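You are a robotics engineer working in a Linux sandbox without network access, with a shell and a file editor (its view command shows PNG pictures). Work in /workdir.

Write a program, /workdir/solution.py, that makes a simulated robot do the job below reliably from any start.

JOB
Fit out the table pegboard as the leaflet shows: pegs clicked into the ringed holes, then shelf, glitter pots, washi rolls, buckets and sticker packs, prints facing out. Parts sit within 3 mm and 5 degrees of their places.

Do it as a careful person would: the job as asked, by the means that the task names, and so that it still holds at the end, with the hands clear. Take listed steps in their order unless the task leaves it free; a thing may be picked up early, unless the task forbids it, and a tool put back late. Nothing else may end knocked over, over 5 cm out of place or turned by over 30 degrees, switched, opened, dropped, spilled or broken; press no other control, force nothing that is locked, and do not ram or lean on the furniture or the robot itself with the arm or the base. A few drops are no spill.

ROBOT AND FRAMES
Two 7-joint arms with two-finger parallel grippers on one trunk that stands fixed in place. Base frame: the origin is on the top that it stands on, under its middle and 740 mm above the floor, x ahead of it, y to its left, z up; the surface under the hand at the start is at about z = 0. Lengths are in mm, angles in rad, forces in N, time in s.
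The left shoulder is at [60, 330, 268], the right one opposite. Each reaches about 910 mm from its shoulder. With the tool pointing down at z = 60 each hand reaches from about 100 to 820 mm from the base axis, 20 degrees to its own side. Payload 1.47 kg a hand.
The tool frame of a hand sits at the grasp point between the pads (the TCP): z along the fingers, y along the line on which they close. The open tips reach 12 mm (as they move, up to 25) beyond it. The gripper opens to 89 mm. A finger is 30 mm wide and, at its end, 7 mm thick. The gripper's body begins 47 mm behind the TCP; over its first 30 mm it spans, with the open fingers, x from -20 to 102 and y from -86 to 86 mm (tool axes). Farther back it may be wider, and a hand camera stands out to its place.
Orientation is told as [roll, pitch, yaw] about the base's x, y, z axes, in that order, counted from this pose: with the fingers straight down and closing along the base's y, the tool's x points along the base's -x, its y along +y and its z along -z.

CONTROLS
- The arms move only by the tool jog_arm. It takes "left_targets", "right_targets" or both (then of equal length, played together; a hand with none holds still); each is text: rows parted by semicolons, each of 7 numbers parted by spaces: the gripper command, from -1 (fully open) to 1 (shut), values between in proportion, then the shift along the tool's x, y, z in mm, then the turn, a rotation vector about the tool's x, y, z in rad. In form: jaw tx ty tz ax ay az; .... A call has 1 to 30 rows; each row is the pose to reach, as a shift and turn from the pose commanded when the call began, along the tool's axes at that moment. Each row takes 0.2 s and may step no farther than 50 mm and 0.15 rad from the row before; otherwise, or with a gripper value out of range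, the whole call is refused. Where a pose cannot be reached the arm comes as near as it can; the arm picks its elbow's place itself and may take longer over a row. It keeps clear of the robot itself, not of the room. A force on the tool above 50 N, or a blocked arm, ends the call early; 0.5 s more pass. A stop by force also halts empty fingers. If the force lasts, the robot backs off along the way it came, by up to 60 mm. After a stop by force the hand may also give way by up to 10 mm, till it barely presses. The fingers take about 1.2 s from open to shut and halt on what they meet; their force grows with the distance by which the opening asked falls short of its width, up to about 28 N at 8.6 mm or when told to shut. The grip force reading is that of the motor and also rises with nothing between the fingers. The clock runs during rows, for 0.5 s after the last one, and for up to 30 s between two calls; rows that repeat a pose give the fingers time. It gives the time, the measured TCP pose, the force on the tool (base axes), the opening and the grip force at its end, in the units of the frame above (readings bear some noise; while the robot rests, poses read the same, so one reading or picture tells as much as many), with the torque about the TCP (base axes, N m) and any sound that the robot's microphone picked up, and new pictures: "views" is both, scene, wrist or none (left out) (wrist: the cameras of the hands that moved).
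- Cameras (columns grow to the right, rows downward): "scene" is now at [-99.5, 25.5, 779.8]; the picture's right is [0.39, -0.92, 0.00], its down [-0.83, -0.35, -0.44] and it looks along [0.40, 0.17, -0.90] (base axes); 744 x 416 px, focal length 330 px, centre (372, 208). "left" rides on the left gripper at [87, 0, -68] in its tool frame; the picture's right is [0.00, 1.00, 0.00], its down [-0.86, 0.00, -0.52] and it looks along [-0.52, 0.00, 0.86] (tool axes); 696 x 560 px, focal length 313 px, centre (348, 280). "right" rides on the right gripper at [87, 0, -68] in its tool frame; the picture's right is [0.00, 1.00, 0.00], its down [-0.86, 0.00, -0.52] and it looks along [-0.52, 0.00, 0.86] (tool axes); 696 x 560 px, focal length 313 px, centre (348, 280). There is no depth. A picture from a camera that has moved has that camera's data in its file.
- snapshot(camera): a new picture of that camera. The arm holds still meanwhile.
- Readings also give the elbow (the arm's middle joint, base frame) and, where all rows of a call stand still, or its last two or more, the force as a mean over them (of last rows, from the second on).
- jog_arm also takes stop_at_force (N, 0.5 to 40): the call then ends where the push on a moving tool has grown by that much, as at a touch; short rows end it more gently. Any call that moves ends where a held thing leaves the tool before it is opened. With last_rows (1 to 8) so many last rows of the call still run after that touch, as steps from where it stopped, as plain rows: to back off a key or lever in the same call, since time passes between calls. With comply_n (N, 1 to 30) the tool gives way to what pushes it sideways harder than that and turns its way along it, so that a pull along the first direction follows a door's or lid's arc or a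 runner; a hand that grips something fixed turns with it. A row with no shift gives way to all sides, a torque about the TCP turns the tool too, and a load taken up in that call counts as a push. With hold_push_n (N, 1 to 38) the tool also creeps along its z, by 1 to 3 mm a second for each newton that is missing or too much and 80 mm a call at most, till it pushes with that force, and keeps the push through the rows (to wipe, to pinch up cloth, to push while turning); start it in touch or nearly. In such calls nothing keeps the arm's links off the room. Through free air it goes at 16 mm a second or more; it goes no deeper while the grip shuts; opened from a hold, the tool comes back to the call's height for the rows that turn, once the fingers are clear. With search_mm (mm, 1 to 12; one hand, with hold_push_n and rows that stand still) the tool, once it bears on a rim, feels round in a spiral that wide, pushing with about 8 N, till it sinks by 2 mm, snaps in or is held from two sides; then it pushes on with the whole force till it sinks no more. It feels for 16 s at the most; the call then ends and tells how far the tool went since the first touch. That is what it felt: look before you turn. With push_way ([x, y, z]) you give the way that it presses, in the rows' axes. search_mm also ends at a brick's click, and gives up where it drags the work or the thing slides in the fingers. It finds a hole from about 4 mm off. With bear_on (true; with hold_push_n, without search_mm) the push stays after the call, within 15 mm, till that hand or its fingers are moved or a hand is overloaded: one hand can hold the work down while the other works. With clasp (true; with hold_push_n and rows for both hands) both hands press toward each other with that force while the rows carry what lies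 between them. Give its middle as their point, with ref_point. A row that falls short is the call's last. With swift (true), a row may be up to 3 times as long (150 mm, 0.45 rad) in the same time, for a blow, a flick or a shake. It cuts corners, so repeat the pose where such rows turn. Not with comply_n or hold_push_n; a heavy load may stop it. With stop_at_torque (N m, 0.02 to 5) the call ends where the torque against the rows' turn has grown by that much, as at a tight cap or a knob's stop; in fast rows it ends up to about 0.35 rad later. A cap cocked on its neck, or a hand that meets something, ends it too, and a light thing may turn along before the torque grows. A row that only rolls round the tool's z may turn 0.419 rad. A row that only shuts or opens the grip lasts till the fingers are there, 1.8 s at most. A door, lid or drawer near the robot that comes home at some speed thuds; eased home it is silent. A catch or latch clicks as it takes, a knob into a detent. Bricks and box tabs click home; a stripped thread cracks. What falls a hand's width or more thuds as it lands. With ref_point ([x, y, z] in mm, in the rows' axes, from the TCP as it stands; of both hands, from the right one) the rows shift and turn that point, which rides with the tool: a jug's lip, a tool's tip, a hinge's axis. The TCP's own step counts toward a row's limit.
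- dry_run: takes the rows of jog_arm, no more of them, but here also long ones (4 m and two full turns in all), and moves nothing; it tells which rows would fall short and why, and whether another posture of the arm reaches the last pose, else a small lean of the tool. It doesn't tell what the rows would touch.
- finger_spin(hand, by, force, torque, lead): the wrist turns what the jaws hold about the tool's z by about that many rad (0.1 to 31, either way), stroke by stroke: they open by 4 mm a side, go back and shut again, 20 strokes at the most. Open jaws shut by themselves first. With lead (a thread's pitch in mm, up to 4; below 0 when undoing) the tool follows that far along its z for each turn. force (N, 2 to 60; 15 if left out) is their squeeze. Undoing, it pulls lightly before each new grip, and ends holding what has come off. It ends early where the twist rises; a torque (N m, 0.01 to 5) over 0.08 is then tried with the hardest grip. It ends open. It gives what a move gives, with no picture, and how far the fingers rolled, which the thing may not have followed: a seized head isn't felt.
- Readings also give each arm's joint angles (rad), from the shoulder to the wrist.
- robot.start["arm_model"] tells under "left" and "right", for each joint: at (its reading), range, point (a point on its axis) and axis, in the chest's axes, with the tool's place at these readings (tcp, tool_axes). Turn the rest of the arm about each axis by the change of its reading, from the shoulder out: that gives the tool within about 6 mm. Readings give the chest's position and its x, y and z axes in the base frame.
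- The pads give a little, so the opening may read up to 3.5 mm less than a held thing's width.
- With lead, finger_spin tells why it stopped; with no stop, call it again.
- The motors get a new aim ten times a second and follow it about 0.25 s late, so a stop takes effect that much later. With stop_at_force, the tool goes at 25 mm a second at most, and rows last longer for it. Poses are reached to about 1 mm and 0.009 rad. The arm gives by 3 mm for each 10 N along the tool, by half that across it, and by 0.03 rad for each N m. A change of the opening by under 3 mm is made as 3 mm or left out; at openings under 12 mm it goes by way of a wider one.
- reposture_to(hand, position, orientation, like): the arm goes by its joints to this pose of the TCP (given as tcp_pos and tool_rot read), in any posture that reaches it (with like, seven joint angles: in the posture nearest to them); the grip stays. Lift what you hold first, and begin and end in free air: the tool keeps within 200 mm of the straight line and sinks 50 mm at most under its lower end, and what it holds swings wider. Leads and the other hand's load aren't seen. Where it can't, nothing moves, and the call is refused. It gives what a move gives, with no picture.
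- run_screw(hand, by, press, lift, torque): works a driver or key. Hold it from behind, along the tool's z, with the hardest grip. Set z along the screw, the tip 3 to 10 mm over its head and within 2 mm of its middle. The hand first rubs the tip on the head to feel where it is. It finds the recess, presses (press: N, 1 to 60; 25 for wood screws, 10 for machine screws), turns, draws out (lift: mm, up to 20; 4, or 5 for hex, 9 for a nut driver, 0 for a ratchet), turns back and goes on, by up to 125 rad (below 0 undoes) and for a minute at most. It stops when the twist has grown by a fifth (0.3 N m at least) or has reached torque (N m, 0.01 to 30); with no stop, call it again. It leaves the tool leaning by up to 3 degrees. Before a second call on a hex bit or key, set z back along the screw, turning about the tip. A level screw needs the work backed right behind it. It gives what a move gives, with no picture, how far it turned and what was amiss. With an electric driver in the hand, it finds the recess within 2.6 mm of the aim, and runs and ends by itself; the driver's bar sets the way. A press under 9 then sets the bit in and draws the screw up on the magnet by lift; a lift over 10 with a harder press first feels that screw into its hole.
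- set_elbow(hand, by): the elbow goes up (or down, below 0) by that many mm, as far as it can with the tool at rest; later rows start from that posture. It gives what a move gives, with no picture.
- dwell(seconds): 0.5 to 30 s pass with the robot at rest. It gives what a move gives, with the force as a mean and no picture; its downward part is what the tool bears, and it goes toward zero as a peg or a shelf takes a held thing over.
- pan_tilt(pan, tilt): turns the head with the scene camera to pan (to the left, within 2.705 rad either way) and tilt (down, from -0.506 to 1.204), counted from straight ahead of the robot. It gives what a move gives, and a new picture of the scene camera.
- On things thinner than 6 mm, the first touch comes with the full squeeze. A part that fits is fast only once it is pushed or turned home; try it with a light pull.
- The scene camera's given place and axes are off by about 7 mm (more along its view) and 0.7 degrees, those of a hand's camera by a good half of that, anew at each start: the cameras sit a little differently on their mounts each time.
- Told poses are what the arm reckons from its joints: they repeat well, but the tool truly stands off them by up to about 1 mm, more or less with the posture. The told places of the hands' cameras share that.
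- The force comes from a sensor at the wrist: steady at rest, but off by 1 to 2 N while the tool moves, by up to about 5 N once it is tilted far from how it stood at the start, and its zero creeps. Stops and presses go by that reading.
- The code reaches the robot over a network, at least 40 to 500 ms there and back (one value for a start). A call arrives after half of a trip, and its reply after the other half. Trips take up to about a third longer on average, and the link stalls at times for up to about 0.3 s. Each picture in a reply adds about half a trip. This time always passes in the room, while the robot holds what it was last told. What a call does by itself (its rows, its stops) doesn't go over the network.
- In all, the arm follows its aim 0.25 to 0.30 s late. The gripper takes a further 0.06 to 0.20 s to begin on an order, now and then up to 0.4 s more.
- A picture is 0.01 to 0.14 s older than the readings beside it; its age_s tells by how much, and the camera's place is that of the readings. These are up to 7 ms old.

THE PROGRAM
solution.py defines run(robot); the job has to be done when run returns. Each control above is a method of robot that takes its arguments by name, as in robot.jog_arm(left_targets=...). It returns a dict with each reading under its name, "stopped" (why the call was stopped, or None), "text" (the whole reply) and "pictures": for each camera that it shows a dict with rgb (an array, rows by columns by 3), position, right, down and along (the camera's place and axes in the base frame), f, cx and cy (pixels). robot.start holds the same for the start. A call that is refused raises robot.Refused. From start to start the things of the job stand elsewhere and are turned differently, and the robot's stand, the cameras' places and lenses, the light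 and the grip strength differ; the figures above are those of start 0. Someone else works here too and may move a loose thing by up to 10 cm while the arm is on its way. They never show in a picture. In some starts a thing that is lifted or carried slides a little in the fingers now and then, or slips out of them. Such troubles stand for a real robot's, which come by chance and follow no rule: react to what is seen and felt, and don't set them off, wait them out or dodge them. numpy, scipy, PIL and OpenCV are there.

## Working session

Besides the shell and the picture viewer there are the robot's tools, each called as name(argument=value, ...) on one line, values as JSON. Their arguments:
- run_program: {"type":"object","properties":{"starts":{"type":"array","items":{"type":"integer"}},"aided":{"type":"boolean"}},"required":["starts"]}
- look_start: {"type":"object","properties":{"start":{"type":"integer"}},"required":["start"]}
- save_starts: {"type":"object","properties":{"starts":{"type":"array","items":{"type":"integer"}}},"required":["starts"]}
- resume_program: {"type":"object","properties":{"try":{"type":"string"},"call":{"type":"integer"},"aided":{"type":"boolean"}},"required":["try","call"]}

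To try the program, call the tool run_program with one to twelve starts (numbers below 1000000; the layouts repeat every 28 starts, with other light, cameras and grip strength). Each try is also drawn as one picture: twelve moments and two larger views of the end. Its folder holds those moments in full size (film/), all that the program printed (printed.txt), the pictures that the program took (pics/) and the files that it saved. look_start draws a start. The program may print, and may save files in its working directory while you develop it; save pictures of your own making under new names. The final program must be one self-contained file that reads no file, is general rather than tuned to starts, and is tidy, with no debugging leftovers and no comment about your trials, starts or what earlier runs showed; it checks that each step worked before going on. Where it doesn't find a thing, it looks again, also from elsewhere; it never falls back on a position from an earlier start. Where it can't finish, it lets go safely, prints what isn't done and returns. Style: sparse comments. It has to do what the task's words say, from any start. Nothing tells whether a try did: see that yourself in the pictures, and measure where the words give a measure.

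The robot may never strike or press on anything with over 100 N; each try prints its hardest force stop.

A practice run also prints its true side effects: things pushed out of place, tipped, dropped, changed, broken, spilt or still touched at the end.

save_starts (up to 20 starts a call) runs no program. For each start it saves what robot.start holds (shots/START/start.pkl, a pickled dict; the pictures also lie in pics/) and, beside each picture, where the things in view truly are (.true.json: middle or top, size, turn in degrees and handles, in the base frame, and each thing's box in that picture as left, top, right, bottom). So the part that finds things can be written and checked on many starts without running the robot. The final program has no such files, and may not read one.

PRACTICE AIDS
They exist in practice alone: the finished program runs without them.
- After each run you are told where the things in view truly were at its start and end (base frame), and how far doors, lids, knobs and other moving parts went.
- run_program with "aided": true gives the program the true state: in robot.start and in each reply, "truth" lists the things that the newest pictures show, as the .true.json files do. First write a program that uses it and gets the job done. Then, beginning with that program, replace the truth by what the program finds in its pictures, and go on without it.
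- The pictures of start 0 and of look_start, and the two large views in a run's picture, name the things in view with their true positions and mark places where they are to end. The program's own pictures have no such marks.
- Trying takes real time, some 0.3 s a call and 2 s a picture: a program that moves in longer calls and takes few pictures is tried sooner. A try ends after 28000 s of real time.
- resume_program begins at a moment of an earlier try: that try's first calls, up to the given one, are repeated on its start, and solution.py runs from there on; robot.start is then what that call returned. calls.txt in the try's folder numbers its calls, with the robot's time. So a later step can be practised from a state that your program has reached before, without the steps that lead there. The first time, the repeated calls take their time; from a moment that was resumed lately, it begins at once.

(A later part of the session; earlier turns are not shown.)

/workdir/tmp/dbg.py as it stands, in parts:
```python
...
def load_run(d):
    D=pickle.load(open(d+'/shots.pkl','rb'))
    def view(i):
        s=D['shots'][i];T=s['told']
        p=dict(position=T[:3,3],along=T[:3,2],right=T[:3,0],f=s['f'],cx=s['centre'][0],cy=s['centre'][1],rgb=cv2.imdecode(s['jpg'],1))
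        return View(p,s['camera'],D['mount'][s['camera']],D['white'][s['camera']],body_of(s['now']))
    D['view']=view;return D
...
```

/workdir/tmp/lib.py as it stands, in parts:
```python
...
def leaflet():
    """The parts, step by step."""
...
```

```bash
cd /workdir && cat parts/90_job.py
```

```text
# ---------------------------------------------------------------- the job

Hold = namedtuple("Hold", "hand part grasp")
SLIDING = np.array([4, 0.5, 4, 0.012, 0.12, 0.012])
HANGING = np.array([4, 1.5, 1.5, 0.05, 0.05, 0.07])
TOUCH, SQUEEZE, CLICK, PRESS = 6.0, 12.0, 18.0, 26.0
PECKS = np.vstack([0 * Z, 1.6 * ring_of(6), 3.0 * ring_of(12)])
THREADS = [0 * Y, 2.5 * Y, -2.5 * Y, 2.5 * Z, -2.5 * Z]


class Job:
    def __init__(self, robot):
        self.rig = Rig(robot)
        self.eyes = Eyes(self.rig)
        self.stock = Stock(self.rig, self.eyes)
        self.planner = Planner(self.rig, self.stock)
        self.hold = None

    # ---- holding

    def keep(self, hand, part, grasp):
        self.hold = Hold(hand, part, grasp)
        self.rig.load[hand] = placed(inv(grasp.pose), part.kind.load)
        part.socket, part.hung = None, False
        self.stock.note(part, None)

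    def held_pose(self):
        return self.rig.tool(self.hold.hand) @ inv(self.hold.grasp.pose)

    def grips(self, hand, grasp):
        return max(grasp.width - 4.5, 0.8) < self.rig.opening(hand) < grasp.width + 3.5

    def assure(self):
        if not self.grips(self.hold.hand, self.hold.grasp):
            raise Trouble("it slipped out of the fingers")

    def let_go(self):
        self.assure()
        hand, part, grasp = self.hold
        self.stock.note(part, self.held_pose())
        self.rig.jog(hand, opening=grasp.gape, rest=3)
        self.hold, self.rig.load[hand] = None, NO_LOAD

    def lose(self, part, position):
        part.last_seen, part.socket = position, None
        part.fallen, part.hung, part.done = True, False, False
        self.stock.note(part, None)

    def recover(self):
        """After a trouble: a part that has left the fingers is on its place, if it was near, or else on the table."""
        self.rig.call("dwell", seconds=1.0)
        if self.hold and not self.grips(self.hold.hand, self.hold.grasp):
            (hand, part, _), pose = self.hold, self.held_pose()
            self.hold, self.rig.load[hand] = None, NO_LOAD
            self.lose(part, pose[:3, 3])
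            if gap(pose, self.stock.goal(part))[0] < 45:
                part.hung = True
                self.stock.note(part, self.stock.goal(part))

    # ---- going up to things

    def fail(self, hand, T, why):
        self.planner.failed.append((hand, T))
        raise Trouble(why)

    def approach(self, move, opening=None, alone=True):
        if alone:
            self.rig.make_way(move.hand)
        if opening is not None:
            self.rig.jog(move.hand, opening=opening)
        try:
            self.rig.travel(move.hand, move.first, move.path[0])
        except Trouble as trouble:
            self.fail(move.hand, move.path[0], str(trouble))

    def clear_for(self, hand, part, grasp, path):
        """Makes sure that the hand can go along a path, if need be by parking the other."""
        rig, balls = self.rig, hand_balls(grasp.gape)
        if rig.hand_room(line(path), balls, [part.name]).min() < -0.5:
            raise Trouble("the way to it is not clear")
        if not rig.can_follow(hand, path, balls):
            rig.park(OTHER[hand])
        if not rig.can_follow(hand, path, balls):
            self.fail(hand, path[0], "the arm can't follow")

    def feel(self, hand, path, force=TOUCH):
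        """Goes along a path and tells whether something stopped it; the last bit is a move of its own, which makes it exact."""
        *way, before, end = [self.rig.tool(hand), *path]
        nearly = blend(end, before, min(4 / (gap(before, end)[0] + 0.1), 0.5))
        legs = [*way, before, nearly][1:], [end]
        return any(self.rig.jog(hand, leg, step=12, rest=1, stop_at_force=force) for leg in legs) or gap(self.rig.tool(hand), end)[0] > 3

    def seize(self, hand, grasp, before, at):
        rig = self.rig
        if not self.feel(hand, [blend(at, before, 0.66), at]):
            rig.jog(hand, opening=grasp.width - SQUEEZE, rest=3)
            if self.grips(hand, grasp):
                return
        rig.jog(hand, opening=grasp.gape, rest=2)
        rig.jog(hand, [before], step=15)
        self.fail(hand, at, "the fingers missed it")

    # ---- looking at the work

    def watch(self, hand, part, pose, twice=True):
        """Views of a part at the fingers by this hand and the other; and what takes true poses to those this arm tells."""
        solids = self.rig.room(("floors", "surroundings", part.name))
        points = apply(pose, part.kind.edges[::len(part.kind.edges) // 12, :3])
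        views = [self.eyes.view(hand), twice and self.eyes.look_across(hand, points, solids)]
        views = list(filter(None, views))
        errors = [self.eyes.anchor(view, self.stock.hiders(part) + part.kind.at(pose)) for view in views]
        return views, errors[0]

    def measure(self, views, error):
        """Finds how the part lies in the fingers."""
        self.assure()
        hand, part, grasp = self.hold
        tool, hiders = inv(error) @ self.rig.tool(hand), self.stock.hiders()
        likely, pose = relocate(part.kind, part.colour, tool @ inv(grasp.pose), views, SLIDING, tool, hiders)
        wider = relocate(part.kind, part.colour, tool @ inv(grasp.pose), views, SLIDING * (3, 1, 3, 1, 2.5, 1), tool, hiders, 3000)
        pose = wider[1] if wider[0] > likely + 0.05 else pose
        self.keep(hand, part, grasp._replace(pose=inv(pose) @ tool))

    def slid(self, view, error):
        hand, part, grasp = self.hold
        tool = inv(error) @ self.rig.tool(hand)
        pose = fit(part.kind, tool @ inv(grasp.pose), [view], SLIDING / 8, tool, (1.5, 1, 0.8))
        likely, other = relocate(part.kind, part.colour, pose, [view], SLIDING, tool)
        distance, angle = gap(part.kind.aligned(other, pose), pose)
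        return distance > 2.5 or angle > 3 * DEG or likely > likeness(part.kind, part.colour, pose[None], [view])[0] + 0.08

    def examine(self):
        """Looks at the held part, a peg only where in doubt; returns what takes true poses to those that the arm tells."""
        hand, part, _ = self.hold
        if part.kind is PEG and not part.misses:
            (view,), error = self.watch(hand, part, self.held_pose(), False)
            if not self.slid(view, error):
                return error
        views, error = self.watch(hand, part, self.held_pose())
        self.measure(views, error)
        if part.kind is POT:
            shelf, hiders = self.stock.shelf, self.stock.hiders(self.stock.shelf) + POT.at(self.held_pose())
            seen = fit(SHELF, shelf.pose, views, (1, 1, 0.3, 0.004, 0.004, 0.004), shelf.pose, (2, 1.2, 0.8), hiders)
            self.stock.note(shelf, seen)
        return error

    def check(self, part, views):
        """Finds a part on the board and judges whether it is in its place; False where it is not to be seen."""
        stock, goal = self.stock, self.stock.goal(part)
        likely, pose = relocate(part.kind, part.colour, part.pose, views, HANGING, self.eyes.board, stock.hiders(part))
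        part.done = False
        if likely < part.kind.sure - 0.15:
            return False
        stock.note(part, part.kind.aligned(pose, goal))
        miss, angle = (part.pose - goal)[:3, 3] @ self.eyes.board[:3, :3], gap(part.pose, goal)[1]
        depth, turned = (1.6, 3.2) if part.mends < 2 else (2.6, 4.6)
        part.done, part.trouble = abs(miss[0]) < depth and norm(miss) < 3 and angle < turned * DEG, "it is off its place"
        return True

    # ---- the steps

    def pick(self, part, plan):
        rig, stock, hand, grasp = self.rig, self.stock, plan.hand, plan.grasp
        self.approach(plan.move, grasp.gape)
        views = list(filter(None, [self.eyes.view(hand), part.socket is None and self.eyes.look_beside(hand)]))
        if not stock.confirm(part, views):
            stock.seek(part)
            raise Trouble("it was not where it had been")
        stock.review(views)
        before, at, lifted = path = self.planner.pick_paths(part, grasp)[plan.move.index]
        self.clear_for(hand, part, grasp, path)
        self.seize(hand, grasp, before, at)
        self.keep(hand, part, grasp)
        if rig.jog(hand, [blend(at, lifted, 0.3)], step=4) or rig.jog(hand, [lifted], step=15):
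            raise Trouble(rig.now["stopped"])

    def place(self, move):
        hand, part, _ = self.hold
        self.approach(move)
        path = self.examine() @ self.planner.place_paths(part, self.hold.grasp)[move.index]
        distance, angle = gap(path[0], self.rig.tool(hand))
        if distance < 12 and angle < 8 * DEG:
            self.put_on(path)

    def put_on(self, path):
        rig, (hand, part, grasp) = self.rig, self.hold
        self.clear_for(hand, part, grasp, path)
        clicks = rig.clicks
        {PEG: self.seat, POT: self.peck}.get(part.kind, self.thread)(hand, *path[:-1])
        self.let_go()
        self.stock.note(part, self.stock.goal(part))
        part.hung = True
        rig.jog(hand, [back(rig.tool(hand), WITHDRAW)], step=12)
        if part.kind is PEG:
            part.done, part.trouble = rig.clicks > clicks, "it has not clicked in"
        else:
            self.check(part, self.watch(hand, part, part.pose)[0])

    def back_out(self, hand, path, why):
        self.assure()
        self.hold.part.misses += 1
        self.rig.jog(hand, path, step=8)
        raise Trouble(why)

    def seat(self, hand, before, goal):
        rig, inward, clicks = self.rig, self.eyes.board[:3, 0], self.rig.clicks
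        self.feel(hand, [before, shift(-inward * 21) @ goal])
        self.assure()
        rig.jog(hand, rest=3, hold_push_n=CLICK, search_mm=4, push_way=(inward @ goal[:3, :3]).tolist())
        if rig.clicks == clicks:
            part = self.hold.part
            part.misses += 1
            error = self.examine()
            short = (inv(error) @ self.held_pose() - self.stock.goal(part))[:3, 3] @ self.eyes.board[:3, :3]
            if short[0] < -11 or norm(short[1:]) > 4:
                self.back_out(hand, [shift(-inward * 30) @ rig.tool(hand)], "the hole was not found")

    def peck(self, hand, *path):
        """Tries spots round the goal till the pot sinks into its recess."""
        rig, (*entry, goal) = self.rig, path
        for offset in PECKS if not self.feel(hand, entry) else ():
            aim, here = shift(offset) @ goal, rig.tool(hand)
            here[2, 3] = max(here[2, 3], goal[2, 3] + 10)
            rig.jog(hand, [here, shift(10 * Z) @ aim], step=4, rest=1)
            rig.jog(hand, [shift(-0.5 * Z) @ aim], step=2, rest=1, stop_at_force=2.5)
            self.assure()
            if rig.tool(hand)[2, 3] < goal[2, 3] + 3:
                return
        self.back_out(hand, [shift(20 * Z) @ rig.tool(hand)], "the recess was not found")

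    def thread(self, hand, *path):
        """Takes the part in over its peg and lowers it."""
        *entry, goal = path
        for offset in THREADS:
            way = [shift(self.eyes.board[:3, :3] @ offset) @ T for T in entry]
            if not self.feel(hand, way):
                self.feel(hand, [goal], 4)
                return
            self.assure()
            self.rig.jog(hand, way[:1], step=8)
        self.back_out(hand, entry[:1], "it does not go over the peg")

    def press(self, part, plan):
        """Pushes a peg home with the shut fingers."""
        rig, hand, inward, clicks = self.rig, plan.hand, self.eyes.board[:3, 0], self.rig.clicks
        self.approach(plan.move, 0)
        before, home = self.watch(hand, part, part.pose, False)[1] @ plan.move.path
        part.mends += 1
        touched = self.feel(hand, [before, shift(inward * 4) @ home])
        if touched:
            rig.jog(hand, rest=15, hold_push_n=PRESS + 3 * min(part.mends, 3), push_way=(inward @ home[:3, :3]).tolist())
            part.done = rig.clicks > clicks or part.mends > 1 and (rig.tool(hand) - home)[:3, 3] @ inward > -2
        rig.jog(hand, [before], step=12)
        if not touched:
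            self.lose(part, part.pose[:3, 3])

    def mend(self, part, plan):
        """Looks closely at a part on the board, and sets it right where it is off."""
        hand, grasp = plan.hand, plan.grasp
        self.approach(plan.move, grasp.gape)
        views, error = self.watch(hand, part, part.pose)
        if not self.check(part, views):
            return self.lose(part, part.pose[:3, 3])
        if not part.done:
            part.mends += 1
            before, at, raised, *_ = path = error @ self.planner.mend_paths(part, grasp)[plan.move.index]
            self.clear_for(hand, part, grasp, path)
            self.seize(hand, grasp, before, at)
            self.keep(hand, part, grasp)
            self.feel(hand, [raised])
            self.put_on(self.examine() @ self.planner.place_paths(part, self.hold.grasp)[plan.move.index][-3:])

    def hand_over(self, meeting):
        rig, (giver, part, _) = self.rig, self.hold
        taker = OTHER[giver]
        self.approach(meeting.give)
        self.approach(meeting.take, meeting.grasp.gape, alone=False)
        self.measure([self.eyes.view(hand) for hand in HANDS], np.eye(4))
        at = self.held_pose() @ meeting.grasp.pose
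        self.seize(taker, meeting.grasp, back(at, APPROACH), at)
        rig.jog(giver, opening=self.hold.grasp.gape, rest=3)
        rig.load[giver] = NO_LOAD
        self.keep(taker, part, meeting.grasp)
        rig.jog(giver, [back(rig.tool(giver), WITHDRAW)], step=15)

    def set_down(self, move):
        hand, _, grasp = self.hold
        self.approach(move)
        at = self.examine() @ move.path[1] @ inv(grasp.pose) @ self.hold.grasp.pose
        self.feel(hand, [shift(30 * Z) @ at, shift(-4 * Z) @ at], 4)
        self.let_go()
        self.rig.jog(hand, [back(self.rig.tool(hand), APPROACH)], step=15)

    def carry_on(self):
        planner, (hand, part, grasp) = self.planner, self.hold
        move = planner.placing(hand, part, grasp)
        if move:
            return self.place(move)
        placers = planner.placers(part)
        meeting = part.may_pass() and planner.meeting(hand, part, grasp, placers)
        if meeting:
            return self.hand_over(meeting)
        move = planner.staging(hand, part, grasp, placers) or planner.staging(hand, part, grasp)
        if not move:
            raise Trouble("no way to take it on")
        return self.set_down(move)

    def advance(self, part):
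        """Takes the part one step nearer to its place."""
        if self.hold:
            return self.carry_on()
        if part.pose is None:
            return self.stock.seek(part)
        plan = self.planner.mending(part) if part.hung else self.planner.fetching(part)
        if not plan and not part.hung:
            self.stock.seek(part)
        if not plan:
            raise Trouble("the hands can't get at it")
        return (self.pick if not part.hung else self.press if part.kind is PEG else self.mend)(part, plan)

    def put_away(self):
        """Frees the hand: the part goes on a free spot, or else straight down."""
        for careful in (True, True, False):
            if self.hold is None:
                return
            try:
                move = careful and self.planner.staging(*self.hold)
                if move:
                    self.set_down(move)
                elif not careful:
                    hand, height = self.hold.hand, self.held_pose()[2, 3]
                    self.feel(hand, [shift(-height * Z) @ self.rig.tool(hand)])
                    self.let_go()
                    self.rig.jog(hand, [shift(height * Z) @ self.rig.tool(hand)])
            except Trouble:
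                self.recover()

    def work_on(self, part):
        troubles = 0
        for _ in range(16):
            if part.done or troubles > 4:
                break
            try:
                self.advance(part)
            except Trouble as trouble:
                troubles, part.trouble = troubles + 1, str(trouble)
                self.recover()
        self.put_away()

    def fit_out(self):
        for kind in (PEG, SHELF, POT, ROLL, BUCKET, PACK):
            for part in self.stock.of(kind) * 2:
                if all(need.hung for need in part.needs):
                    self.work_on(part)

    def inspect(self):
        """Looks over both halves of the board; what seems amiss is no longer taken as done."""
        stock, eyes = self.stock, self.eyes
        for column in (1, 5):
            target = apply(eyes.board, hole(column, 1.4) - 30 * X)
            views = list(filter(None, (eyes.look_from(target, (24, 12, 38), 330, (a, a - 15, a + 15)) for a in (150, 210))))
            for view in views:
                eyes.anchor(view, stock.hiders())
            for part in stock.parts:
                if views and part.done and part.kind is not PEG and abs(part.pose[1, 3] - target[1]) < 2 * PITCH:
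                    part.mends = max(part.mends, 2)
                    self.check(part, views)


def run(robot):
    job = Job(robot)
    try:
        job.stock.survey()
        job.fit_out()
        job.inspect()
        job.fit_out()
        for hand in HANDS:
            job.rig.make_way(hand)
    except Trouble as trouble:
        print(f"Stopped: {trouble}.")
    for part in job.stock.parts:
        if not part.done:
            print(f"Not done: {part.name} ({part.trouble}).")
```

```bash
cd /workdir && cat dev/common.py dev/j.py tmp/lg.sh tmp/dbg.py tmp/show.py tmp/mkres.py
```

```text
# ================= dev helpers
import time as _time, pickle as _pickle
np.set_printoptions(suppress=True, precision=2, linewidth=170)
def truth(rig, name, near=None):
    ts = [t for t in rig.truths if name in t['name']]
    return ts if near is None else min(ts, key=lambda t: norm(np.array(t['centre']) - near))
LOG=open('log.txt','w')
_call = Rig.call
def _logged(self, control, **a):
    try:
        r = _call(self, control, **a)
    except Trouble as e:
        LOG.write(f'!! {e} {a}\n'); raise
    if 'truth' in r and r['truth']:
        self.truths = r['truth']['things'] if isinstance(r['truth'], dict) else r['truth']
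    self.calls = getattr(self, 'calls', 0) + 1
    notes=[l for l in r.get('text','').split('\n') if not l.startswith(('time','left_','right_','chest','head pan','truth','left joints','right joints')) and l.strip()]
    LOG.write(f"#{self.calls} {control} { {k:(v if 'targets' not in k else v.count(';')+1) for k,v in a.items()} } t={r.get('time')} {notes} "+' '.join(f"{h[0]}:{r[h+'_tcp_pos']} F{r[h+'_contact_force']} w{r[h+'_opening']} q{r[h+'_joint angles']}" for h in HANDS if 'time' in r and (h==a.get('hand') or h+'_targets' in a))+'\n'); LOG.flush()
    h = a.get('hand') or ('left' if 'left_targets' in a else 'right' if 'right_targets' in a else None)
    if h and VERBOSE and 'time' in r:
        extra = {k: v for k, v in r.items() if k not in self.robot.start and k not in ('truth', 'pictures') and 'allow a turn' not in k}
        dq = np.round(abs(self.joints(h) - a['like']).max(), 2) if 'like' in a else ''
        print(f"   #{self.calls} {r['time']:.0f}s {control[:4]} {h[0]} {r[h+'_tcp_pos']} F{r[h+'_contact_force']} w{r[h+'_opening']} g{r[h+'_grasp_force']} {dq} {r['stopped'] or ''} {extra or ''}")
    return r
Rig.call = _logged
VERBOSE = True
SHOTS=[]
_view=Eyes.view
def _kept(self,camera,picture=None):
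    v=_view(self,camera,picture); r=self.rig
    v.n=len(SHOTS)
    SHOTS.append(dict(camera=camera,told=v.told,f=v.f,centre=v.centre,jpg=cv2.imencode('.png',v.rgb)[1],now={k:x for k,x in r.now.items() if k not in('pictures','truth','text')},truth=getattr(r,'truths',None),call=getattr(r,'calls',0),tag=TAG[0]))
    return v
TAG=['']
Eyes.view=_kept
def dump(eyes,**more): _pickle.dump(dict(shots=SHOTS,mount=eyes.mount,white=eyes.white,board=eyes.board,told=eyes.told,**more),open('shots.pkl','wb'))


_expect=Rig.expect
def _exp(self,hand,T):
    try: _expect(self,hand,T)
    except Trouble as e:
        print('   !!',e,np.round(gap(self.tool(hand),T),3),'call',self.calls)
        raise
Rig.expect=_exp
Rig.calls=0
VERBOSE=False
import traceback as _tb, os as _os
def true_of(rig,part,near):
    key={PEG:'peg',POT:str(part.colour)+' glitter',ROLL:str(part.colour)+' dotted',BUCKET:str(part.colour)+' mini',PACK:part.name.split()[0]+' sticker',SHELF:'shelf'}.get(part.kind,'zzz')
    ts=[t for t in getattr(rig,'truths',[]) if key in t['name']]
    return min(ts,key=lambda t:norm(np.array(t['centre'])-near[:3,3])) if ts else None
def vs(rig,part,pose):
    if pose is None: return 'nopose'
    t=true_of(rig,part,pose)
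    return 'no truth' if not t else '-' if part.kind is PEG and norm(pose[:3,3]-t['centre'])>25 else f"est-true {(pose[:3,3]-t['centre']).round(1)} yaw {t['yaw']:.0f} tilt {t['tilt']}"
def say(*a):
    LOG.write('>>> '+' '.join(map(str,a))+'\n'); LOG.flush()
ATTRS=('pose','last_seen','socket','fallen','hung','done','misses','mends')
def state(job):
    s=job.stock
    return dict(calls=job.rig.calls,mount=dict(job.eyes.mount),white=dict(job.eyes.white),sightings=list(job.eyes.sightings),board=job.eyes.board,told=job.eyes.told,asked=dict(job.rig.asked),
        failed=list(job.planner.failed),things=[{a:getattr(t,a) for a in ATTRS} for t in [*s.trays,*s.parts]],
        hold=job.hold and (job.hold.hand,job.hold.part.name,tuple(job.hold.grasp)))
STATES={}
def restore(job,st):
    s=job.stock; e=job.eyes; e.mount=st['mount']; e.white=st['white']; e.told=st['told']; e.sightings=st['sightings']; e.put_board(st['board']); job.rig.asked=st['asked']; job.planner.failed=st['failed']
    for t,d in zip([*s.trays,*s.parts],st['things']): t.__dict__.update(d)
    for t,d in zip([*s.trays,*s.parts],st['things']): s.note(t,d['pose'])
    if st['hold']: job.keep(st['hold'][0],[p for p in s.parts if p.name==st['hold'][1]][0],Grasp(*st['hold'][2]))
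def wrap_method(cls,name,after=None,before=None):
    f=getattr(cls,name)
    def g(self,*a,**k):
        b=before(self,*a,**k) if before else None
        r=f(self,*a,**k)
        if after: after(self,b,r,*a,**k)
        return r
    setattr(cls,name,g)
def six(T): return np.r_[T[:3,3],rotvec_of(T)/DEG].round(1)
def mark(views,**k):
    for v in views: SHOTS[v.n].setdefault('marks',[]).append({**k,'views':[u.n for u in views],'poses':[u.pose for u in views]})
def vn(views): return 'v'+','.join(f'{v.n}{v.camera[0]}' for v in views)
LAST=[0]
_relocate=relocate
def relocate(*a,**k):
    r=_relocate(*a,**k); LAST[0]=r[0]; return r
_locate=locate
def locate(*a,**k):
    r=_locate(*a,**k); LAST[0]=r[0][0] if r else 0; return r
def lk(j,p,pose,v): return likeness(p.kind,p.colour,pose[None],v,True,j.stock.hiders(p))[0]
wrap_method(Stock,'confirm',before=lambda s,p,v:p.pose,after=lambda s,b,r,p,v:(say(f'  confirm {vn(v)} {r} L{LAST[0]:.2f} moved',(p.pose[:3,3]-b[:3,3]).round(1),vs(s.rig,p,p.pose)),mark(v,what='confirm',name=p.name,pose=p.pose,prior=b)))
wrap_method(Stock,'find',before=lambda s,t,*a:t.pose,after=lambda s,b,r,t,v,*a:(say(f'  find {t.name} {vn(v)} {r} L{LAST[0]:.2f}',None if t.pose is None else six(t.pose),'was',None if b is None else b[:3,3].round(),vs(s.rig,t,t.pose)),r and mark(v,what='find',name=t.name,pose=t.pose)))
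wrap_method(Stock,'seek',before=lambda s,t:say(f'  SEEK {t.name} #{s.rig.calls} fallen {t.fallen} near',t.last_seen))
wrap_method(Job,'measure',before=lambda j,v,e:(j.hold.grasp.pose,inv(e)@j.held_pose()),after=lambda j,b,r,v,e:(say(f'  measure {vn(v)} L{lk(j,j.hold.part,inv(e)@j.held_pose(),v):.2f} slide',six(inv(j.hold.grasp.pose)@b[0])[[0,2,4]] if 0 else np.r_[(inv(j.hold.grasp.pose)-inv(b[0]))[:3,3],rotvec_of(inv(j.hold.grasp.pose)@b[0])/DEG].round(1),'arm',(apply(e,b[1][:3,3])-b[1][:3,3]).round(1),'w',j.rig.opening(j.hold.hand),vs(j.rig,j.hold.part,inv(e)@j.held_pose())),mark(v,what='measure',name=j.hold.part.name,pose=inv(e)@j.held_pose(),prior=b[1],tool=inv(e)@j.rig.tool(j.hold.hand))))
wrap_method(Job,'slid',after=lambda j,b,r,v,e:(say(f'  slid {vn([v])} {r} L{LAST[0]:.2f} arm',(apply(e,j.held_pose()[:3,3])-j.held_pose()[:3,3]).round(1),vs(j.rig,j.hold.part,inv(e)@j.held_pose())),mark([v],what='slid',name=j.hold.part.name,pose=inv(e)@j.held_pose())))
wrap_method(Job,'peck',before=lambda j,h,*g:j.rig.calls,after=lambda j,b,r,h,*g:say('  peck',(j.rig.calls-b-2)//2,(j.rig.tool(h)[:3,3]-g[-1][:3,3]).round(1),j.rig.force(h)))
wrap_method(Job,'check',before=lambda j,p,v:p.pose,after=lambda j,b,r,p,v:(say(f'  check {p.name} {vn(v)} {r} L{LAST[0]:.2f} done {p.done} off',np.r_[(p.pose-j.stock.goal(p))[:3,3],rotvec_of(p.pose@inv(j.stock.goal(p)))/DEG].round(1),vs(j.rig,p,p.pose)),mark(v,what='check',name=p.name,pose=p.pose,prior=b)))
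wrap_method(Job,'feel',after=lambda j,b,r,h,path,*a:r and say(f'  feel stopped #{j.rig.calls}',str(j.rig.now['stopped'])[:70],(j.rig.tool(h)[:3,3]-path[-1][:3,3]).round(1),j.rig.force(h)))
wrap_method(Job,'seat',before=lambda j,*a:j.rig.clicks,after=lambda j,b,r,h,_,g:say('  seat',j.rig.clicks-b,(j.rig.tool(h)[:3,3]-g[:3,3]).round(1),j.rig.force(h)))
wrap_method(Job,'press',after=lambda j,b,r,p,pl:say('  press',p.done,p.hung))
def _adv(j,p):
    STATES[j.rig.calls]=state(j); return _time.process_time()
wrap_method(Job,'advance',before=_adv)
gi=lambda p,g:next((i for i,x in enumerate(p.kind.grasps) if x is g),-1)
for _n in ('pick','mend','press'): wrap_method(Job,_n,before=lambda j,p,pl,_n=_n:say(f"{_n} {p.name} t{j.rig.now['time']:.0f} #{j.rig.calls} {pl.hand} cost {pl.cost:.1f} g{gi(p,pl.grasp)}"))
for _n in ('place','hand_over','set_down'): wrap_method(Job,_n,before=lambda j,m,_n=_n:say(f" {_n} t{j.rig.now['time']:.0f} #{j.rig.calls} cost {m.cost:.1f}"))
_init=Trouble.__init__
def _tr(self,*a):
    _init(self,*a); say('  !trouble',str(a[0])[:150],_tb.extract_stack()[-2].name)
Trouble.__init__=_tr
wrap_method(Job,'recover',before=lambda j:j.hold,after=lambda j,b,r:b and not j.hold and say(f'  DROP {b.part.name} #{j.rig.calls} at',b.part.last_seen.round(),'hung',b.part.hung))
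wrap_method(Stock,'survey',after=lambda s,b,r:say('survey',s.rig.now['time'],s.eyes.board[:3,3],[t.name for t in s.missing()]))
wrap_method(Job,'inspect',before=lambda j:say(f"inspect t{j.rig.now['time']:.0f} #{j.rig.calls}"))
JOBS=[]
wrap_method(Job,'__init__',after=lambda j,b,r,robot:JOBS.append(j))
if 'RESUME' in globals():
    def _i(self,rig): self.rig=rig
    Eyes.__init__=_i
    def _s(self):
        job=JOBS[0]; job.rig.calls=RESUME['calls']; job.rig.call('dwell',seconds=0.5); restore(job,RESUME)
        if job.hold: job.work_on(job.hold.part)
    Stock.survey=_s
_run=run
def run(robot):
    try: _run(robot)
    except Exception: print(_tb.format_exc()[-1200:]); say(_tb.format_exc())
    finally:
        j=JOBS[0]; say('END',j.rig.now['time'],'cpu',round(_time.process_time()),'board',j.eyes.board[:3,3].round(1),[p.name for p in j.stock.parts if not p.done]); dump(j.eyes,states=STATES)
#!/bin/bash
# lg.sh run start 'from-regex' lines
grep '>>>' runs/$1_start$2/log.txt | cut -c5- | sed -n "/$3/,\$p" | head -${4:-20} | sed -E 's/\[ +/[/g; s/ +/ /g; s/\. /  /g; s/ +/ /g; s/ \]/]/g' | cut -c1-${5:-170}
import sys,json,pickle,time; sys.path.insert(0,'.'); sys.path.insert(0,'tmp')
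from lib import *
from PIL import Image
np.set_printoptions(suppress=True,precision=2,linewidth=170)
def body_of(now):
    class R: start=now
    r=Rig(R); return np.vstack([r.body(h) for h in HANDS])
def draw(view,items,mask=True,sc=1):
    im=cv2.resize(view.rgb.copy(),None,fx=sc,fy=sc,interpolation=cv2.INTER_CUBIC)
    if mask:
        m=cv2.resize((view.body_depth<9000).astype(np.uint8),None,fx=CELL*sc,fy=CELL*sc,interpolation=cv2.INTER_NEAREST)
        cv2.drawContours(im,cv2.findContours(m,cv2.RETR_LIST,cv2.CHAIN_APPROX_NONE)[0],-1,(0,160,255),1)
    for shape,T,*c in items:
        _,_,uv,n,seen=(v[0] for v in view.trace(shape,(inv(view.pose)@T)[None]))
        for p in uv[seen]: cv2.circle(im,tuple(((p*sc-.5)*16).astype(int).tolist()),14,c[0] if c else (255,0,255),-1,cv2.LINE_AA,4)
    return im
def sheet(ims,cols,out='tmp/m0.png',sc=1):
    h=max(i.shape[0] for i in ims);w=max(i.shape[1] for i in ims);M=np.zeros((h*-(-len(ims)//cols),w*cols,3),np.uint8)
    for k,i in enumerate(ims): M[h*(k//cols):h*(k//cols)+i.shape[0],w*(k%cols):w*(k%cols)+i.shape[1]]=i
    Image.fromarray(cv2.resize(M,None,fx=sc,fy=sc,interpolation=cv2.INTER_AREA)).save(out)
def load_run(d):
    D=pickle.load(open(d+'/shots.pkl','rb'))
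    def view(i):
        s=D['shots'][i];T=s['told']
        p=dict(position=T[:3,3],along=T[:3,2],right=T[:3,0],f=s['f'],cx=s['centre'][0],cy=s['centre'][1],rgb=cv2.imdecode(s['jpg'],1))
        return View(p,s['camera'],D['mount'][s['camera']],D['white'][s['camera']],body_of(s['now']))
    D['view']=view;return D
def kind_of(t):
    n=t['name']
    k=PEG if 'peg' in n else POT if 'glitter' in n else ROLL if 'roll' in n else BUCKET if 'bucket' in n else PACK if 'pack' in n else SHELF
    c={'beech':'wood','pot':'wood','star':'black','dot':'white'}.get(n.split()[0],n.split()[0])
    T=shift(np.array(t['centre'],float)-(0,0,.5 if k in(PEG,ROLL) else 0))@turn(Z*t['yaw']*DEG)
    if k is PACK: T=T@turn(-X*t['tilt']*DEG)
    return k,c,T
from dbg import *
# show.py run cols scale views...
D=load_run(sys.argv[1]); K={t.name:t.kind for t in leaflet()}; ims=[]
for a in sys.argv[4:]:
    i=int(a.rstrip('n')); v=D['view'](i); items=[]
    if not a.endswith('n'):
        for m in D['shots'][i].get('marks',[]):
            if m.get('prior') is not None: items.append((K[m['name']],m['prior'],(0,255,255)))
            if m.get('pose') is not None: items.append((K[m['name']],m['pose']))
    im=draw(v,items,mask=not a.endswith('n')); cv2.putText(im,a,(5,20),0,.7,(255,0,255),2); ims.append(im)
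sheet(ims,int(sys.argv[2]),sc=float(sys.argv[3]))
import sys,pickle,base64
D=pickle.load(open(f'runs/{sys.argv[1]}/shots.pkl','rb')); k=max(c for c in D['states'] if c<=int(sys.argv[2])); st=D['states'][k]
open('dev/state.py','w').write(f"import base64 as _b\nRESUME=_pickle.loads(_b.b64decode({base64.b64encode(pickle.dumps(st))!r}))\n")
print('resume at call',st['calls'])
```

```bash
cd /workdir && ls runs | tail -30; grep '>>>' runs/024_start68/log.txt | wc -l; tmp/lg.sh 024 68 'pick shelf' 70 190
```

```text
013_start17
013_start19
013_start21
013_start24
013_start4
014_start19
015_start19
016_start0
017_start0
018_start0
019_start0
020_start0
021_start0
022_start0
022_start2
022_start8
023_start30
023_start33
023_start37
023_start38
023_start39
023_start43
023_start44
023_start46
024_start56
024_start60
024_start63
024_start68
024_start69
024_start75
338
pick shelf t551 #229 left cost 4.6 g5
 confirm v29l,30l True L0.85 moved [-0.9 -0.4 1.2] est-true [0.4 -0.5 -0.7] yaw 82 tilt 1
 hand_over t590 #245 cost 6.1
 !trouble reposture_to was refused: it found no way there; nothing moved call
 measure v31l,32r L0.83 slide [0.1 0.2 0.1 -0.3 -0.3 -0.2] arm [0 0 0.] w 54.0 est-true [0.8 -0.6 0.1] yaw 180 tilt 1
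 place t626 #258 cost 2.0
 measure v33r,34l L0.67 slide [-1.8 -0.2 0.2 0.1 -0.2 -0.4] arm [0.4 -1.5 0.1] w 14.8 est-true [0.3 -0.8 -0.1] yaw 90 tilt 1
 check shelf v35r,36l True L0.74 done True off [0.5 0.4 -0.8 0.1 1 0.4] est-true [0.2 -0.1 0] yaw 90 tilt 0
pick gold pot t679 #283 left cost 3.0 g0
 confirm v37l,38l True L0.67 moved [-0.3 0.2 -0] est-true [-0.1 0.4 0.2] yaw -97 tilt 0
 place t720 #301 cost 1.7
 measure v39l,40r L0.71 slide [-1.1 -0.1 0.8 0.1 -1.3 -0.1] arm [-0.2 0.2 -0.1] w 30.0 est-true [0.8 -0.7 0.5] yaw 9 tilt 1
 peck 1 [-0.1 -0.4 0.8] [-0.1 0.2 1.4]
 check gold pot v41l,42r True L0.60 done True off [-0.9 -0.3 -0.6 -0 -0.5 0] est-true [0.4 -0.5 0] yaw 9 tilt 1
pick pink pot t760 #323 left cost 3.0 g1
 confirm v43l,44l True L0.91 moved [-1 -0 -0.] est-true [0.6 -0.1 0] yaw 159 tilt 0
 place t796 #340 cost 2.0
 measure v45l,46r L0.73 slide [0.6 0.1 0.4 0.2 -0.7 0.1] arm [0 0 0.] w 30.0 est-true [0.4 -0.4 0.6] yaw 10 tilt 1
 peck 1 [0.4 0.6 -0.2] [-0.1 0.4 1.9]
 check pink pot v47l,48r True L0.75 done True off [-0.4 -0.1 -0.5 -0.6 -1.4 0] est-true [0.4 -0.8 -0] yaw 10 tilt 1
pick blue pot t838 #362 left cost 5.0 g0
 confirm v49l,50l True L0.76 moved [0.5 -1.1 -0] est-true [1.1 0.1 -0.1] yaw 25 tilt 0
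 !trouble the arm can't follow fail
pick blue pot t873 #378 left cost 4.9 g2
 confirm v51l,52l True L0.79 moved [0.4 -0.2 -0] est-true [1.5 -0.1 -0.1] yaw 25 tilt 0
 place t894 #392 cost 2.6
 !trouble the left arm did not get through (stopped in row 2 (left hand): the arm was blocked; the commanded pose is now the measured one) expect
 !trouble the left arm did not get through (stopped in row 2 (left hand): the arm was blocked; the commanded pose is now the measured one) fail
 place t905 #398 cost 3.5
 !trouble the left arm did not get through (stopped in row 1 (left hand): the arm was blocked; the commanded pose is now the measured one) expect
 !trouble the left arm did not get through (stopped in row 1 (left hand): the arm was blocked; the commanded pose is now the measured one) fail
 place t909 #400 cost 4.2
 measure v53l,54r L0.73 slide [-0.3 0.2 7.6 -0 -0.6 0] arm [-0.4 0.5 -0.1] w 30.0 est-true [2.2 -0.2 -0.9] yaw 25 tilt 1
 peck 1 [-0.1 -0.2 -0.6] [0 0.6 0.5]
 check blue pot v55l,56r True L0.72 done False off [-1.9 0.7 -0.5 0.3 -2.2 0] est-true [0.4 -0.3 -0.2] yaw 25 tilt 1
mend blue pot t955 #425 left cost 1.5 g2
 check blue pot v57l,58r True L0.70 done False off [-1.9 0.8 -0.5 0.1 -1.6 0] est-true [0.5 -0.2 -0.2] yaw 25 tilt 1
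 measure v59l,60r L0.68 slide [1.5 -0.1 3.1 0 9.4 -0] arm [-0.5 0.7 0.1] w 30.0 est-true [1.4 -0.4 -3.8] yaw 26 tilt 2
 peck 3 [0.2 1.1 2.8] [-0.2 0.4 1.1]
 check blue pot v61l,62r False L0.28 done False off [0 0 0 0 0 0.] est-true [5.9 -3.6 1.7] yaw 64 tilt 72
mend blue pot t1049 #467 left cost 1.4 g2
 check blue pot v63l,64r False L0.35 done False off [0 0 0 0 0 0.] est-true [5.9 -3.6 1.7] yaw 64 tilt 72
 SEEK blue pot #479 fallen True near [542.92 210.36 272.71]
 find blue pot v65l,66l False L0.29 None was None nopose
 find blue pot v65l,66l,67l False L0.58 None was None nopose
 find blue pot v65l,66l,67l False L0.54 None was None nopose
 find blue pot v65l,66l,67l,68l False L0.58 None was None nopose
 find blue pot v65l,66l,67l,68l,69l True L0.60 [400.7 10.3 19.7 -4.2 -3.5 0.9] was None est-true [-136.3 -203.7 -251.3] yaw 64 tilt 72
pick blue pot t1168 #504 left cost 3.3 g3
 confirm v70l,71l False L0.13 moved [0 0 0.] est-true [-136.3 -203.7 -251.3] yaw 64 tilt 72
 SEEK blue pot #515 fallen True near [400.71 10.28 19.72]
 find blue pot v72l,73l False L0.27 None was None nopose
 find blue pot v72l,73l,74l True L0.60 [309.4 308.9 22.8 -72.7 70 79.3] was None est-true [-227.6 94.9 -248.2] yaw 64 tilt 72
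 !trouble it was not where it had been pick
pick blue pot t1231 #529 left cost 8.6 g6
 confirm v75l,76l False L0.10 moved [0 0 0.] est-true [-227.6 94.9 -248.2] yaw 64 tilt 72
 SEEK blue pot #540 fallen True near [309.43 308.91 22.84]
 find blue pot v77l,78l False L0.35 None was None nopose
 find blue pot v77l,78l,79l False L0.59 None was None nopose
 find blue pot v77l,78l,79l False L0.58 None was None nopose
 find blue pot v77l,78l,79l,80r True L0.63 [469.6 -300.1 21.3 -0.2 7.5 -0.3] was None est-true [-67.4 -514.1 -249.7] yaw 64 tilt 72
 !trouble it was not where it had been pick
pick blue pot t1340 #569 right cost 5.0 g2
 confirm v81r,82r False L0.07 moved [0 0 0.] est-true [-67.4 -514.1 -249.7] yaw 64 tilt 72
 SEEK blue pot #578 fallen True near [469.57 -300.11 21.3]
 find blue pot v83r,84r False L0.22 None was None nopose
 find blue pot v83r,84r,85r False L0.44 None was None nopose
 find blue pot v83r,84r,85r False L0.43 None was None nopose
 find blue pot v83r,84r,85r,86l True L0.60 [41.1 474.9 14.8 -103.4 39.3 100.9] was None est-true [-495.9 260.9 -256.2] yaw 64 tilt 72
 !trouble it was not where it had been pick
```

```bash
cd /workdir && grep -E '^#(37[0-9]|38[0-9]|39[0-9]|40[0-2]) ' runs/024_start68/log.txt | cut -c1-330; python3 - <<'E'
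import sys; sys.path.insert(0,'tmp')
from dbg import *
D=load_run('runs/024_start68')
print(D['board'][:3,3])
st=D['states'][392]
names=['pt','rt']+[t.name for t in leaflet()]
for n,t in zip(names,st['things']): print(n,None if t['pose'] is None else t['pose'][:3,3].round(),t['hung'])
print(st['hold'])
E
```

```text
#370 jog_arm {'left_targets': 10} t=862.9 [] l:[448.5, 247.1, 104.7] F[0.0, 0.7, 0.3] w42.4 q[-1.255, -0.49, 1.417, 2.499, -2.283, -0.236, -0.237]
#371 dwell {'seconds': 0.5} t=864.1 [] 
#372 snapshot {'camera': 'left'} t=None ['taken'] 
#373 jog_arm {'left_targets': 5} t=866.2 [] l:[426.1, 324.7, 103.9] F[0.1, 1.1, 0.5] w42.4 q[-0.965, -0.279, 0.939, 2.625, -2.531, -0.105, -0.293]
#374 dwell {'seconds': 0.5} t=867.5 [] 
#375 dwell {'seconds': 0.5} t=868.7 [] 
#376 snapshot {'camera': 'left'} t=None ['taken'] 
#377 jog_arm {'left_targets': 5} t=870.8 [] l:[448.6, 247.2, 104.3] F[-0.2, 0.5, 0.3] w42.4 q[-1.255, -0.508, 1.408, 2.508, -2.224, -0.244, -0.297]
#378 dwell {'seconds': 1.0} t=872.7 [] 
#379 jog_arm {'left_targets': 1} t=873.9 [] l:[448.7, 247.2, 104.5] F[-0.3, 0.5, 0.4] w42.4 q[-1.253, -0.506, 1.407, 2.508, -2.224, -0.244, -0.298]
#380 jog_arm {'left_targets': 8} t=876.3 [] l:[464.6, 259.6, 114.7] F[-0.3, 0.2, 0.1] w42.4 q[-1.758, -0.382, 1.726, 2.274, -2.386, -0.52, -0.541]
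#381 dwell {'seconds': 0.5} t=877.5 [] 
#382 snapshot {'camera': 'left'} t=None ['taken'] 
#383 jog_arm {'left_targets': 5} t=879.7 [] l:[463.2, 339.3, 114.4] F[-0.2, 0.6, 0.4] w42.4 q[-2.025, -0.272, 1.773, 2.311, -2.393, -0.497, -0.794]
#384 dwell {'seconds': 0.5} t=880.9 [] 
#385 dwell {'seconds': 0.5} t=882.1 [] 
#386 snapshot {'camera': 'left'} t=None ['taken'] 
#387 jog_arm {'left_targets': 5} t=884.2 [] l:[464.5, 260.0, 114.7] F[-0.3, 0.2, 0.2] w42.4 q[-1.759, -0.379, 1.73, 2.274, -2.396, -0.517, -0.532]
#388 jog_arm {'left_targets': 8, 'stop_at_force': 6.0} t=888.2 [] l:[490.7, 259.6, 48.8] F[-0.1, 0.4, 0.4] w42.4 q[-2.234, -0.431, 2.19, 2.286, -2.082, -0.372, -0.88]
#389 jog_arm {'left_targets': 2, 'stop_at_force': 6.0} t=889.3 [] l:[493.1, 259.3, 44.9] F[-0.3, 0.4, 0.2] w42.4 q[-2.248, -0.435, 2.213, 2.288, -2.063, -0.349, -0.897]
#390 jog_arm {'left_targets': 3} t=891.2 [] l:[493.0, 259.3, 44.9] F[-0.2, 0.3, 0.8] w30.0 q[-2.248, -0.435, 2.211, 2.288, -2.063, -0.349, -0.897]
#391 jog_arm {'left_targets': 5} t=893.0 [] l:[492.8, 260.8, 62.9] F[-0.1, 0.5, 0.3] w30.0 q[-2.14, -0.45, 2.087, 2.258, -2.136, -0.424, -0.806]
#392 jog_arm {'left_targets': 3} t=894.4 [] l:[491.1, 259.2, 103.7] F[-3.2, 0.6, -1.4] w30.0 q[-1.974, -0.443, 1.909, 2.194, -2.299, -0.541, -0.616]
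#393 jog_arm {'left_targets': 14} t=898.1 [] l:[336.2, -80.7, 239.6] F[0.1, 0.8, -1.4] w30.0 q[-1.681, -0.11, 2.244, 2.162, -1.953, -0.688, -0.918]
#394 reposture_to {'hand': 'left', 'position': [335.52862467398666, -81.16812791313413, 239.38367504926885], 'orientation': [-0.6153645687148126, -0.5143259082738794, -0.4498950768815224], 'like': [-1.5401681763611148, -0.12683774015296484, 2.098005311658811, 2.1684197079379226, -1.9307509326121928, -0.7008540297416643, -0.92393
#395 jog_arm {'left_targets': 7} t=901.6 [] l:[473.9, -83.8, 364.1] F[0.2, 1.0, 0.2] w30.0 q[-1.401, 0.134, 2.019, 2.126, -1.625, -0.127, -1.309]
#396 reposture_to {'hand': 'left', 'position': [473.39757276387087, -82.98218094410657, 361.9060055609131], 'orientation': [-0.6529143325712249, -0.9457682821294269, -0.07279574704725955], 'like': [-1.546982186534973, 0.11016481449996651, 2.1489337279667464, 2.1419058461816824, -1.5548863324750537, -0.15383982213249991, -1.36150
#397 jog_arm {'left_targets': 2} t=904.1 ['stops so far: 1', 'stopped in row 2 (left hand): the arm was blocked; the commanded pose is now the measured one'] l:[463.9, -74.3, 337.5] F[13.5, -7.3, 38.2] w30.0 q[-1.382, 0.166, 2.002, 2.187, -1.646, -0.101, -1.299]
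#398 dwell {'seconds': 1.0} t=905.0 ['stops so far: 2, the hardest at 51 N', 'stopped (left hand): the force on the tool passed its limit at 51 N (the readings are from after the stop); the commanded pose is now the measured one'] 
#399 jog_arm {'left_targets': 15} t=907.0 ['stops so far: 3, the hardest at 51 N', 'stopped in row 1 (left hand): the arm was blocked; the commanded pose is now the measured one'] l:[411.7, -41.3, 263.2] F[1.7, -0.6, -16.0] w30.0 q[-1.632, 0.161, 2.281, 2.243, -2.368, -0.152, -0.456]
#400 dwell {'seconds': 1.0} t=909.2 ['stops so far: 3, the hardest at 51 N'] 
#401 jog_arm {'left_targets': 19} t=913.9 ['stops so far: 3, the hardest at 51 N'] l:[595.5, 162.6, 504.3] F[-0.3, 0.6, 0.2] w30.0 q[-1.93, 0.346, 2.464, 1.908, -0.876, 0.775, -2.047]
#402 reposture_to {'hand': 'left', 'position': [595.6741298052735, 162.43383417500607, 504.5437872286096], 'orientation': [-0.29647136618799297, -0.8999738698177152, 0.3652271949089535], 'like': [-1.5758081251056963, 0.4798297115514338, 2.2540713590064914, 1.8831263663011486, -1.097126761987698, 0.9312376297313666, -1.9341849211
[576.45 129.03 100.  ]
pt [318. 411.  -0.] False
rt [ 346. -142.   -0.] False
peg 1 [553. 339. 100.] True
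peg 2 [553. 269. 100.] True
peg 3 [552. 199. 100.] True
peg 4 [552.  59. 170.] True
peg 5 [552. -81. 170.] True
peg 6 [552. 339. 240.] True
peg 7 [552. 200. 240.] True
peg 8 [552.  60. 310.] True
peg 9 [552. -80. 310.] True
shelf [543. 270. 249.] True
gold pot [543. 330. 273.] True
pink pot [543. 270. 273.] True
blue pot None False
black roll [  82. -158.    7.] False
pink roll [ 262. -107.   13.] False
teal roll [112. -51.   7.] False
teal bucket [ 349. -159.   54.] False
red bucket [359. -61.  54.] False
star pack [ 449. -197.   56.] False
dot pack [447. -87.  55.] False
('left', 'blue pot', (array([[ 0.93,  0.  , -0.37,  5.62],
       [ 0.  , -1.  ,  0.  ,  0.  ],
       [-0.37,  0.  , -0.93, 22.91],
       [ 0.  ,  0.  ,  0.  ,  1.  ]]), 30, 43, 0.3))
```

```bash
cd /workdir && python3 tmp/show.py runs/024_start68 3 0.75 51 53 54 57 59 60 61 62 55
```

```text
(no output)
```

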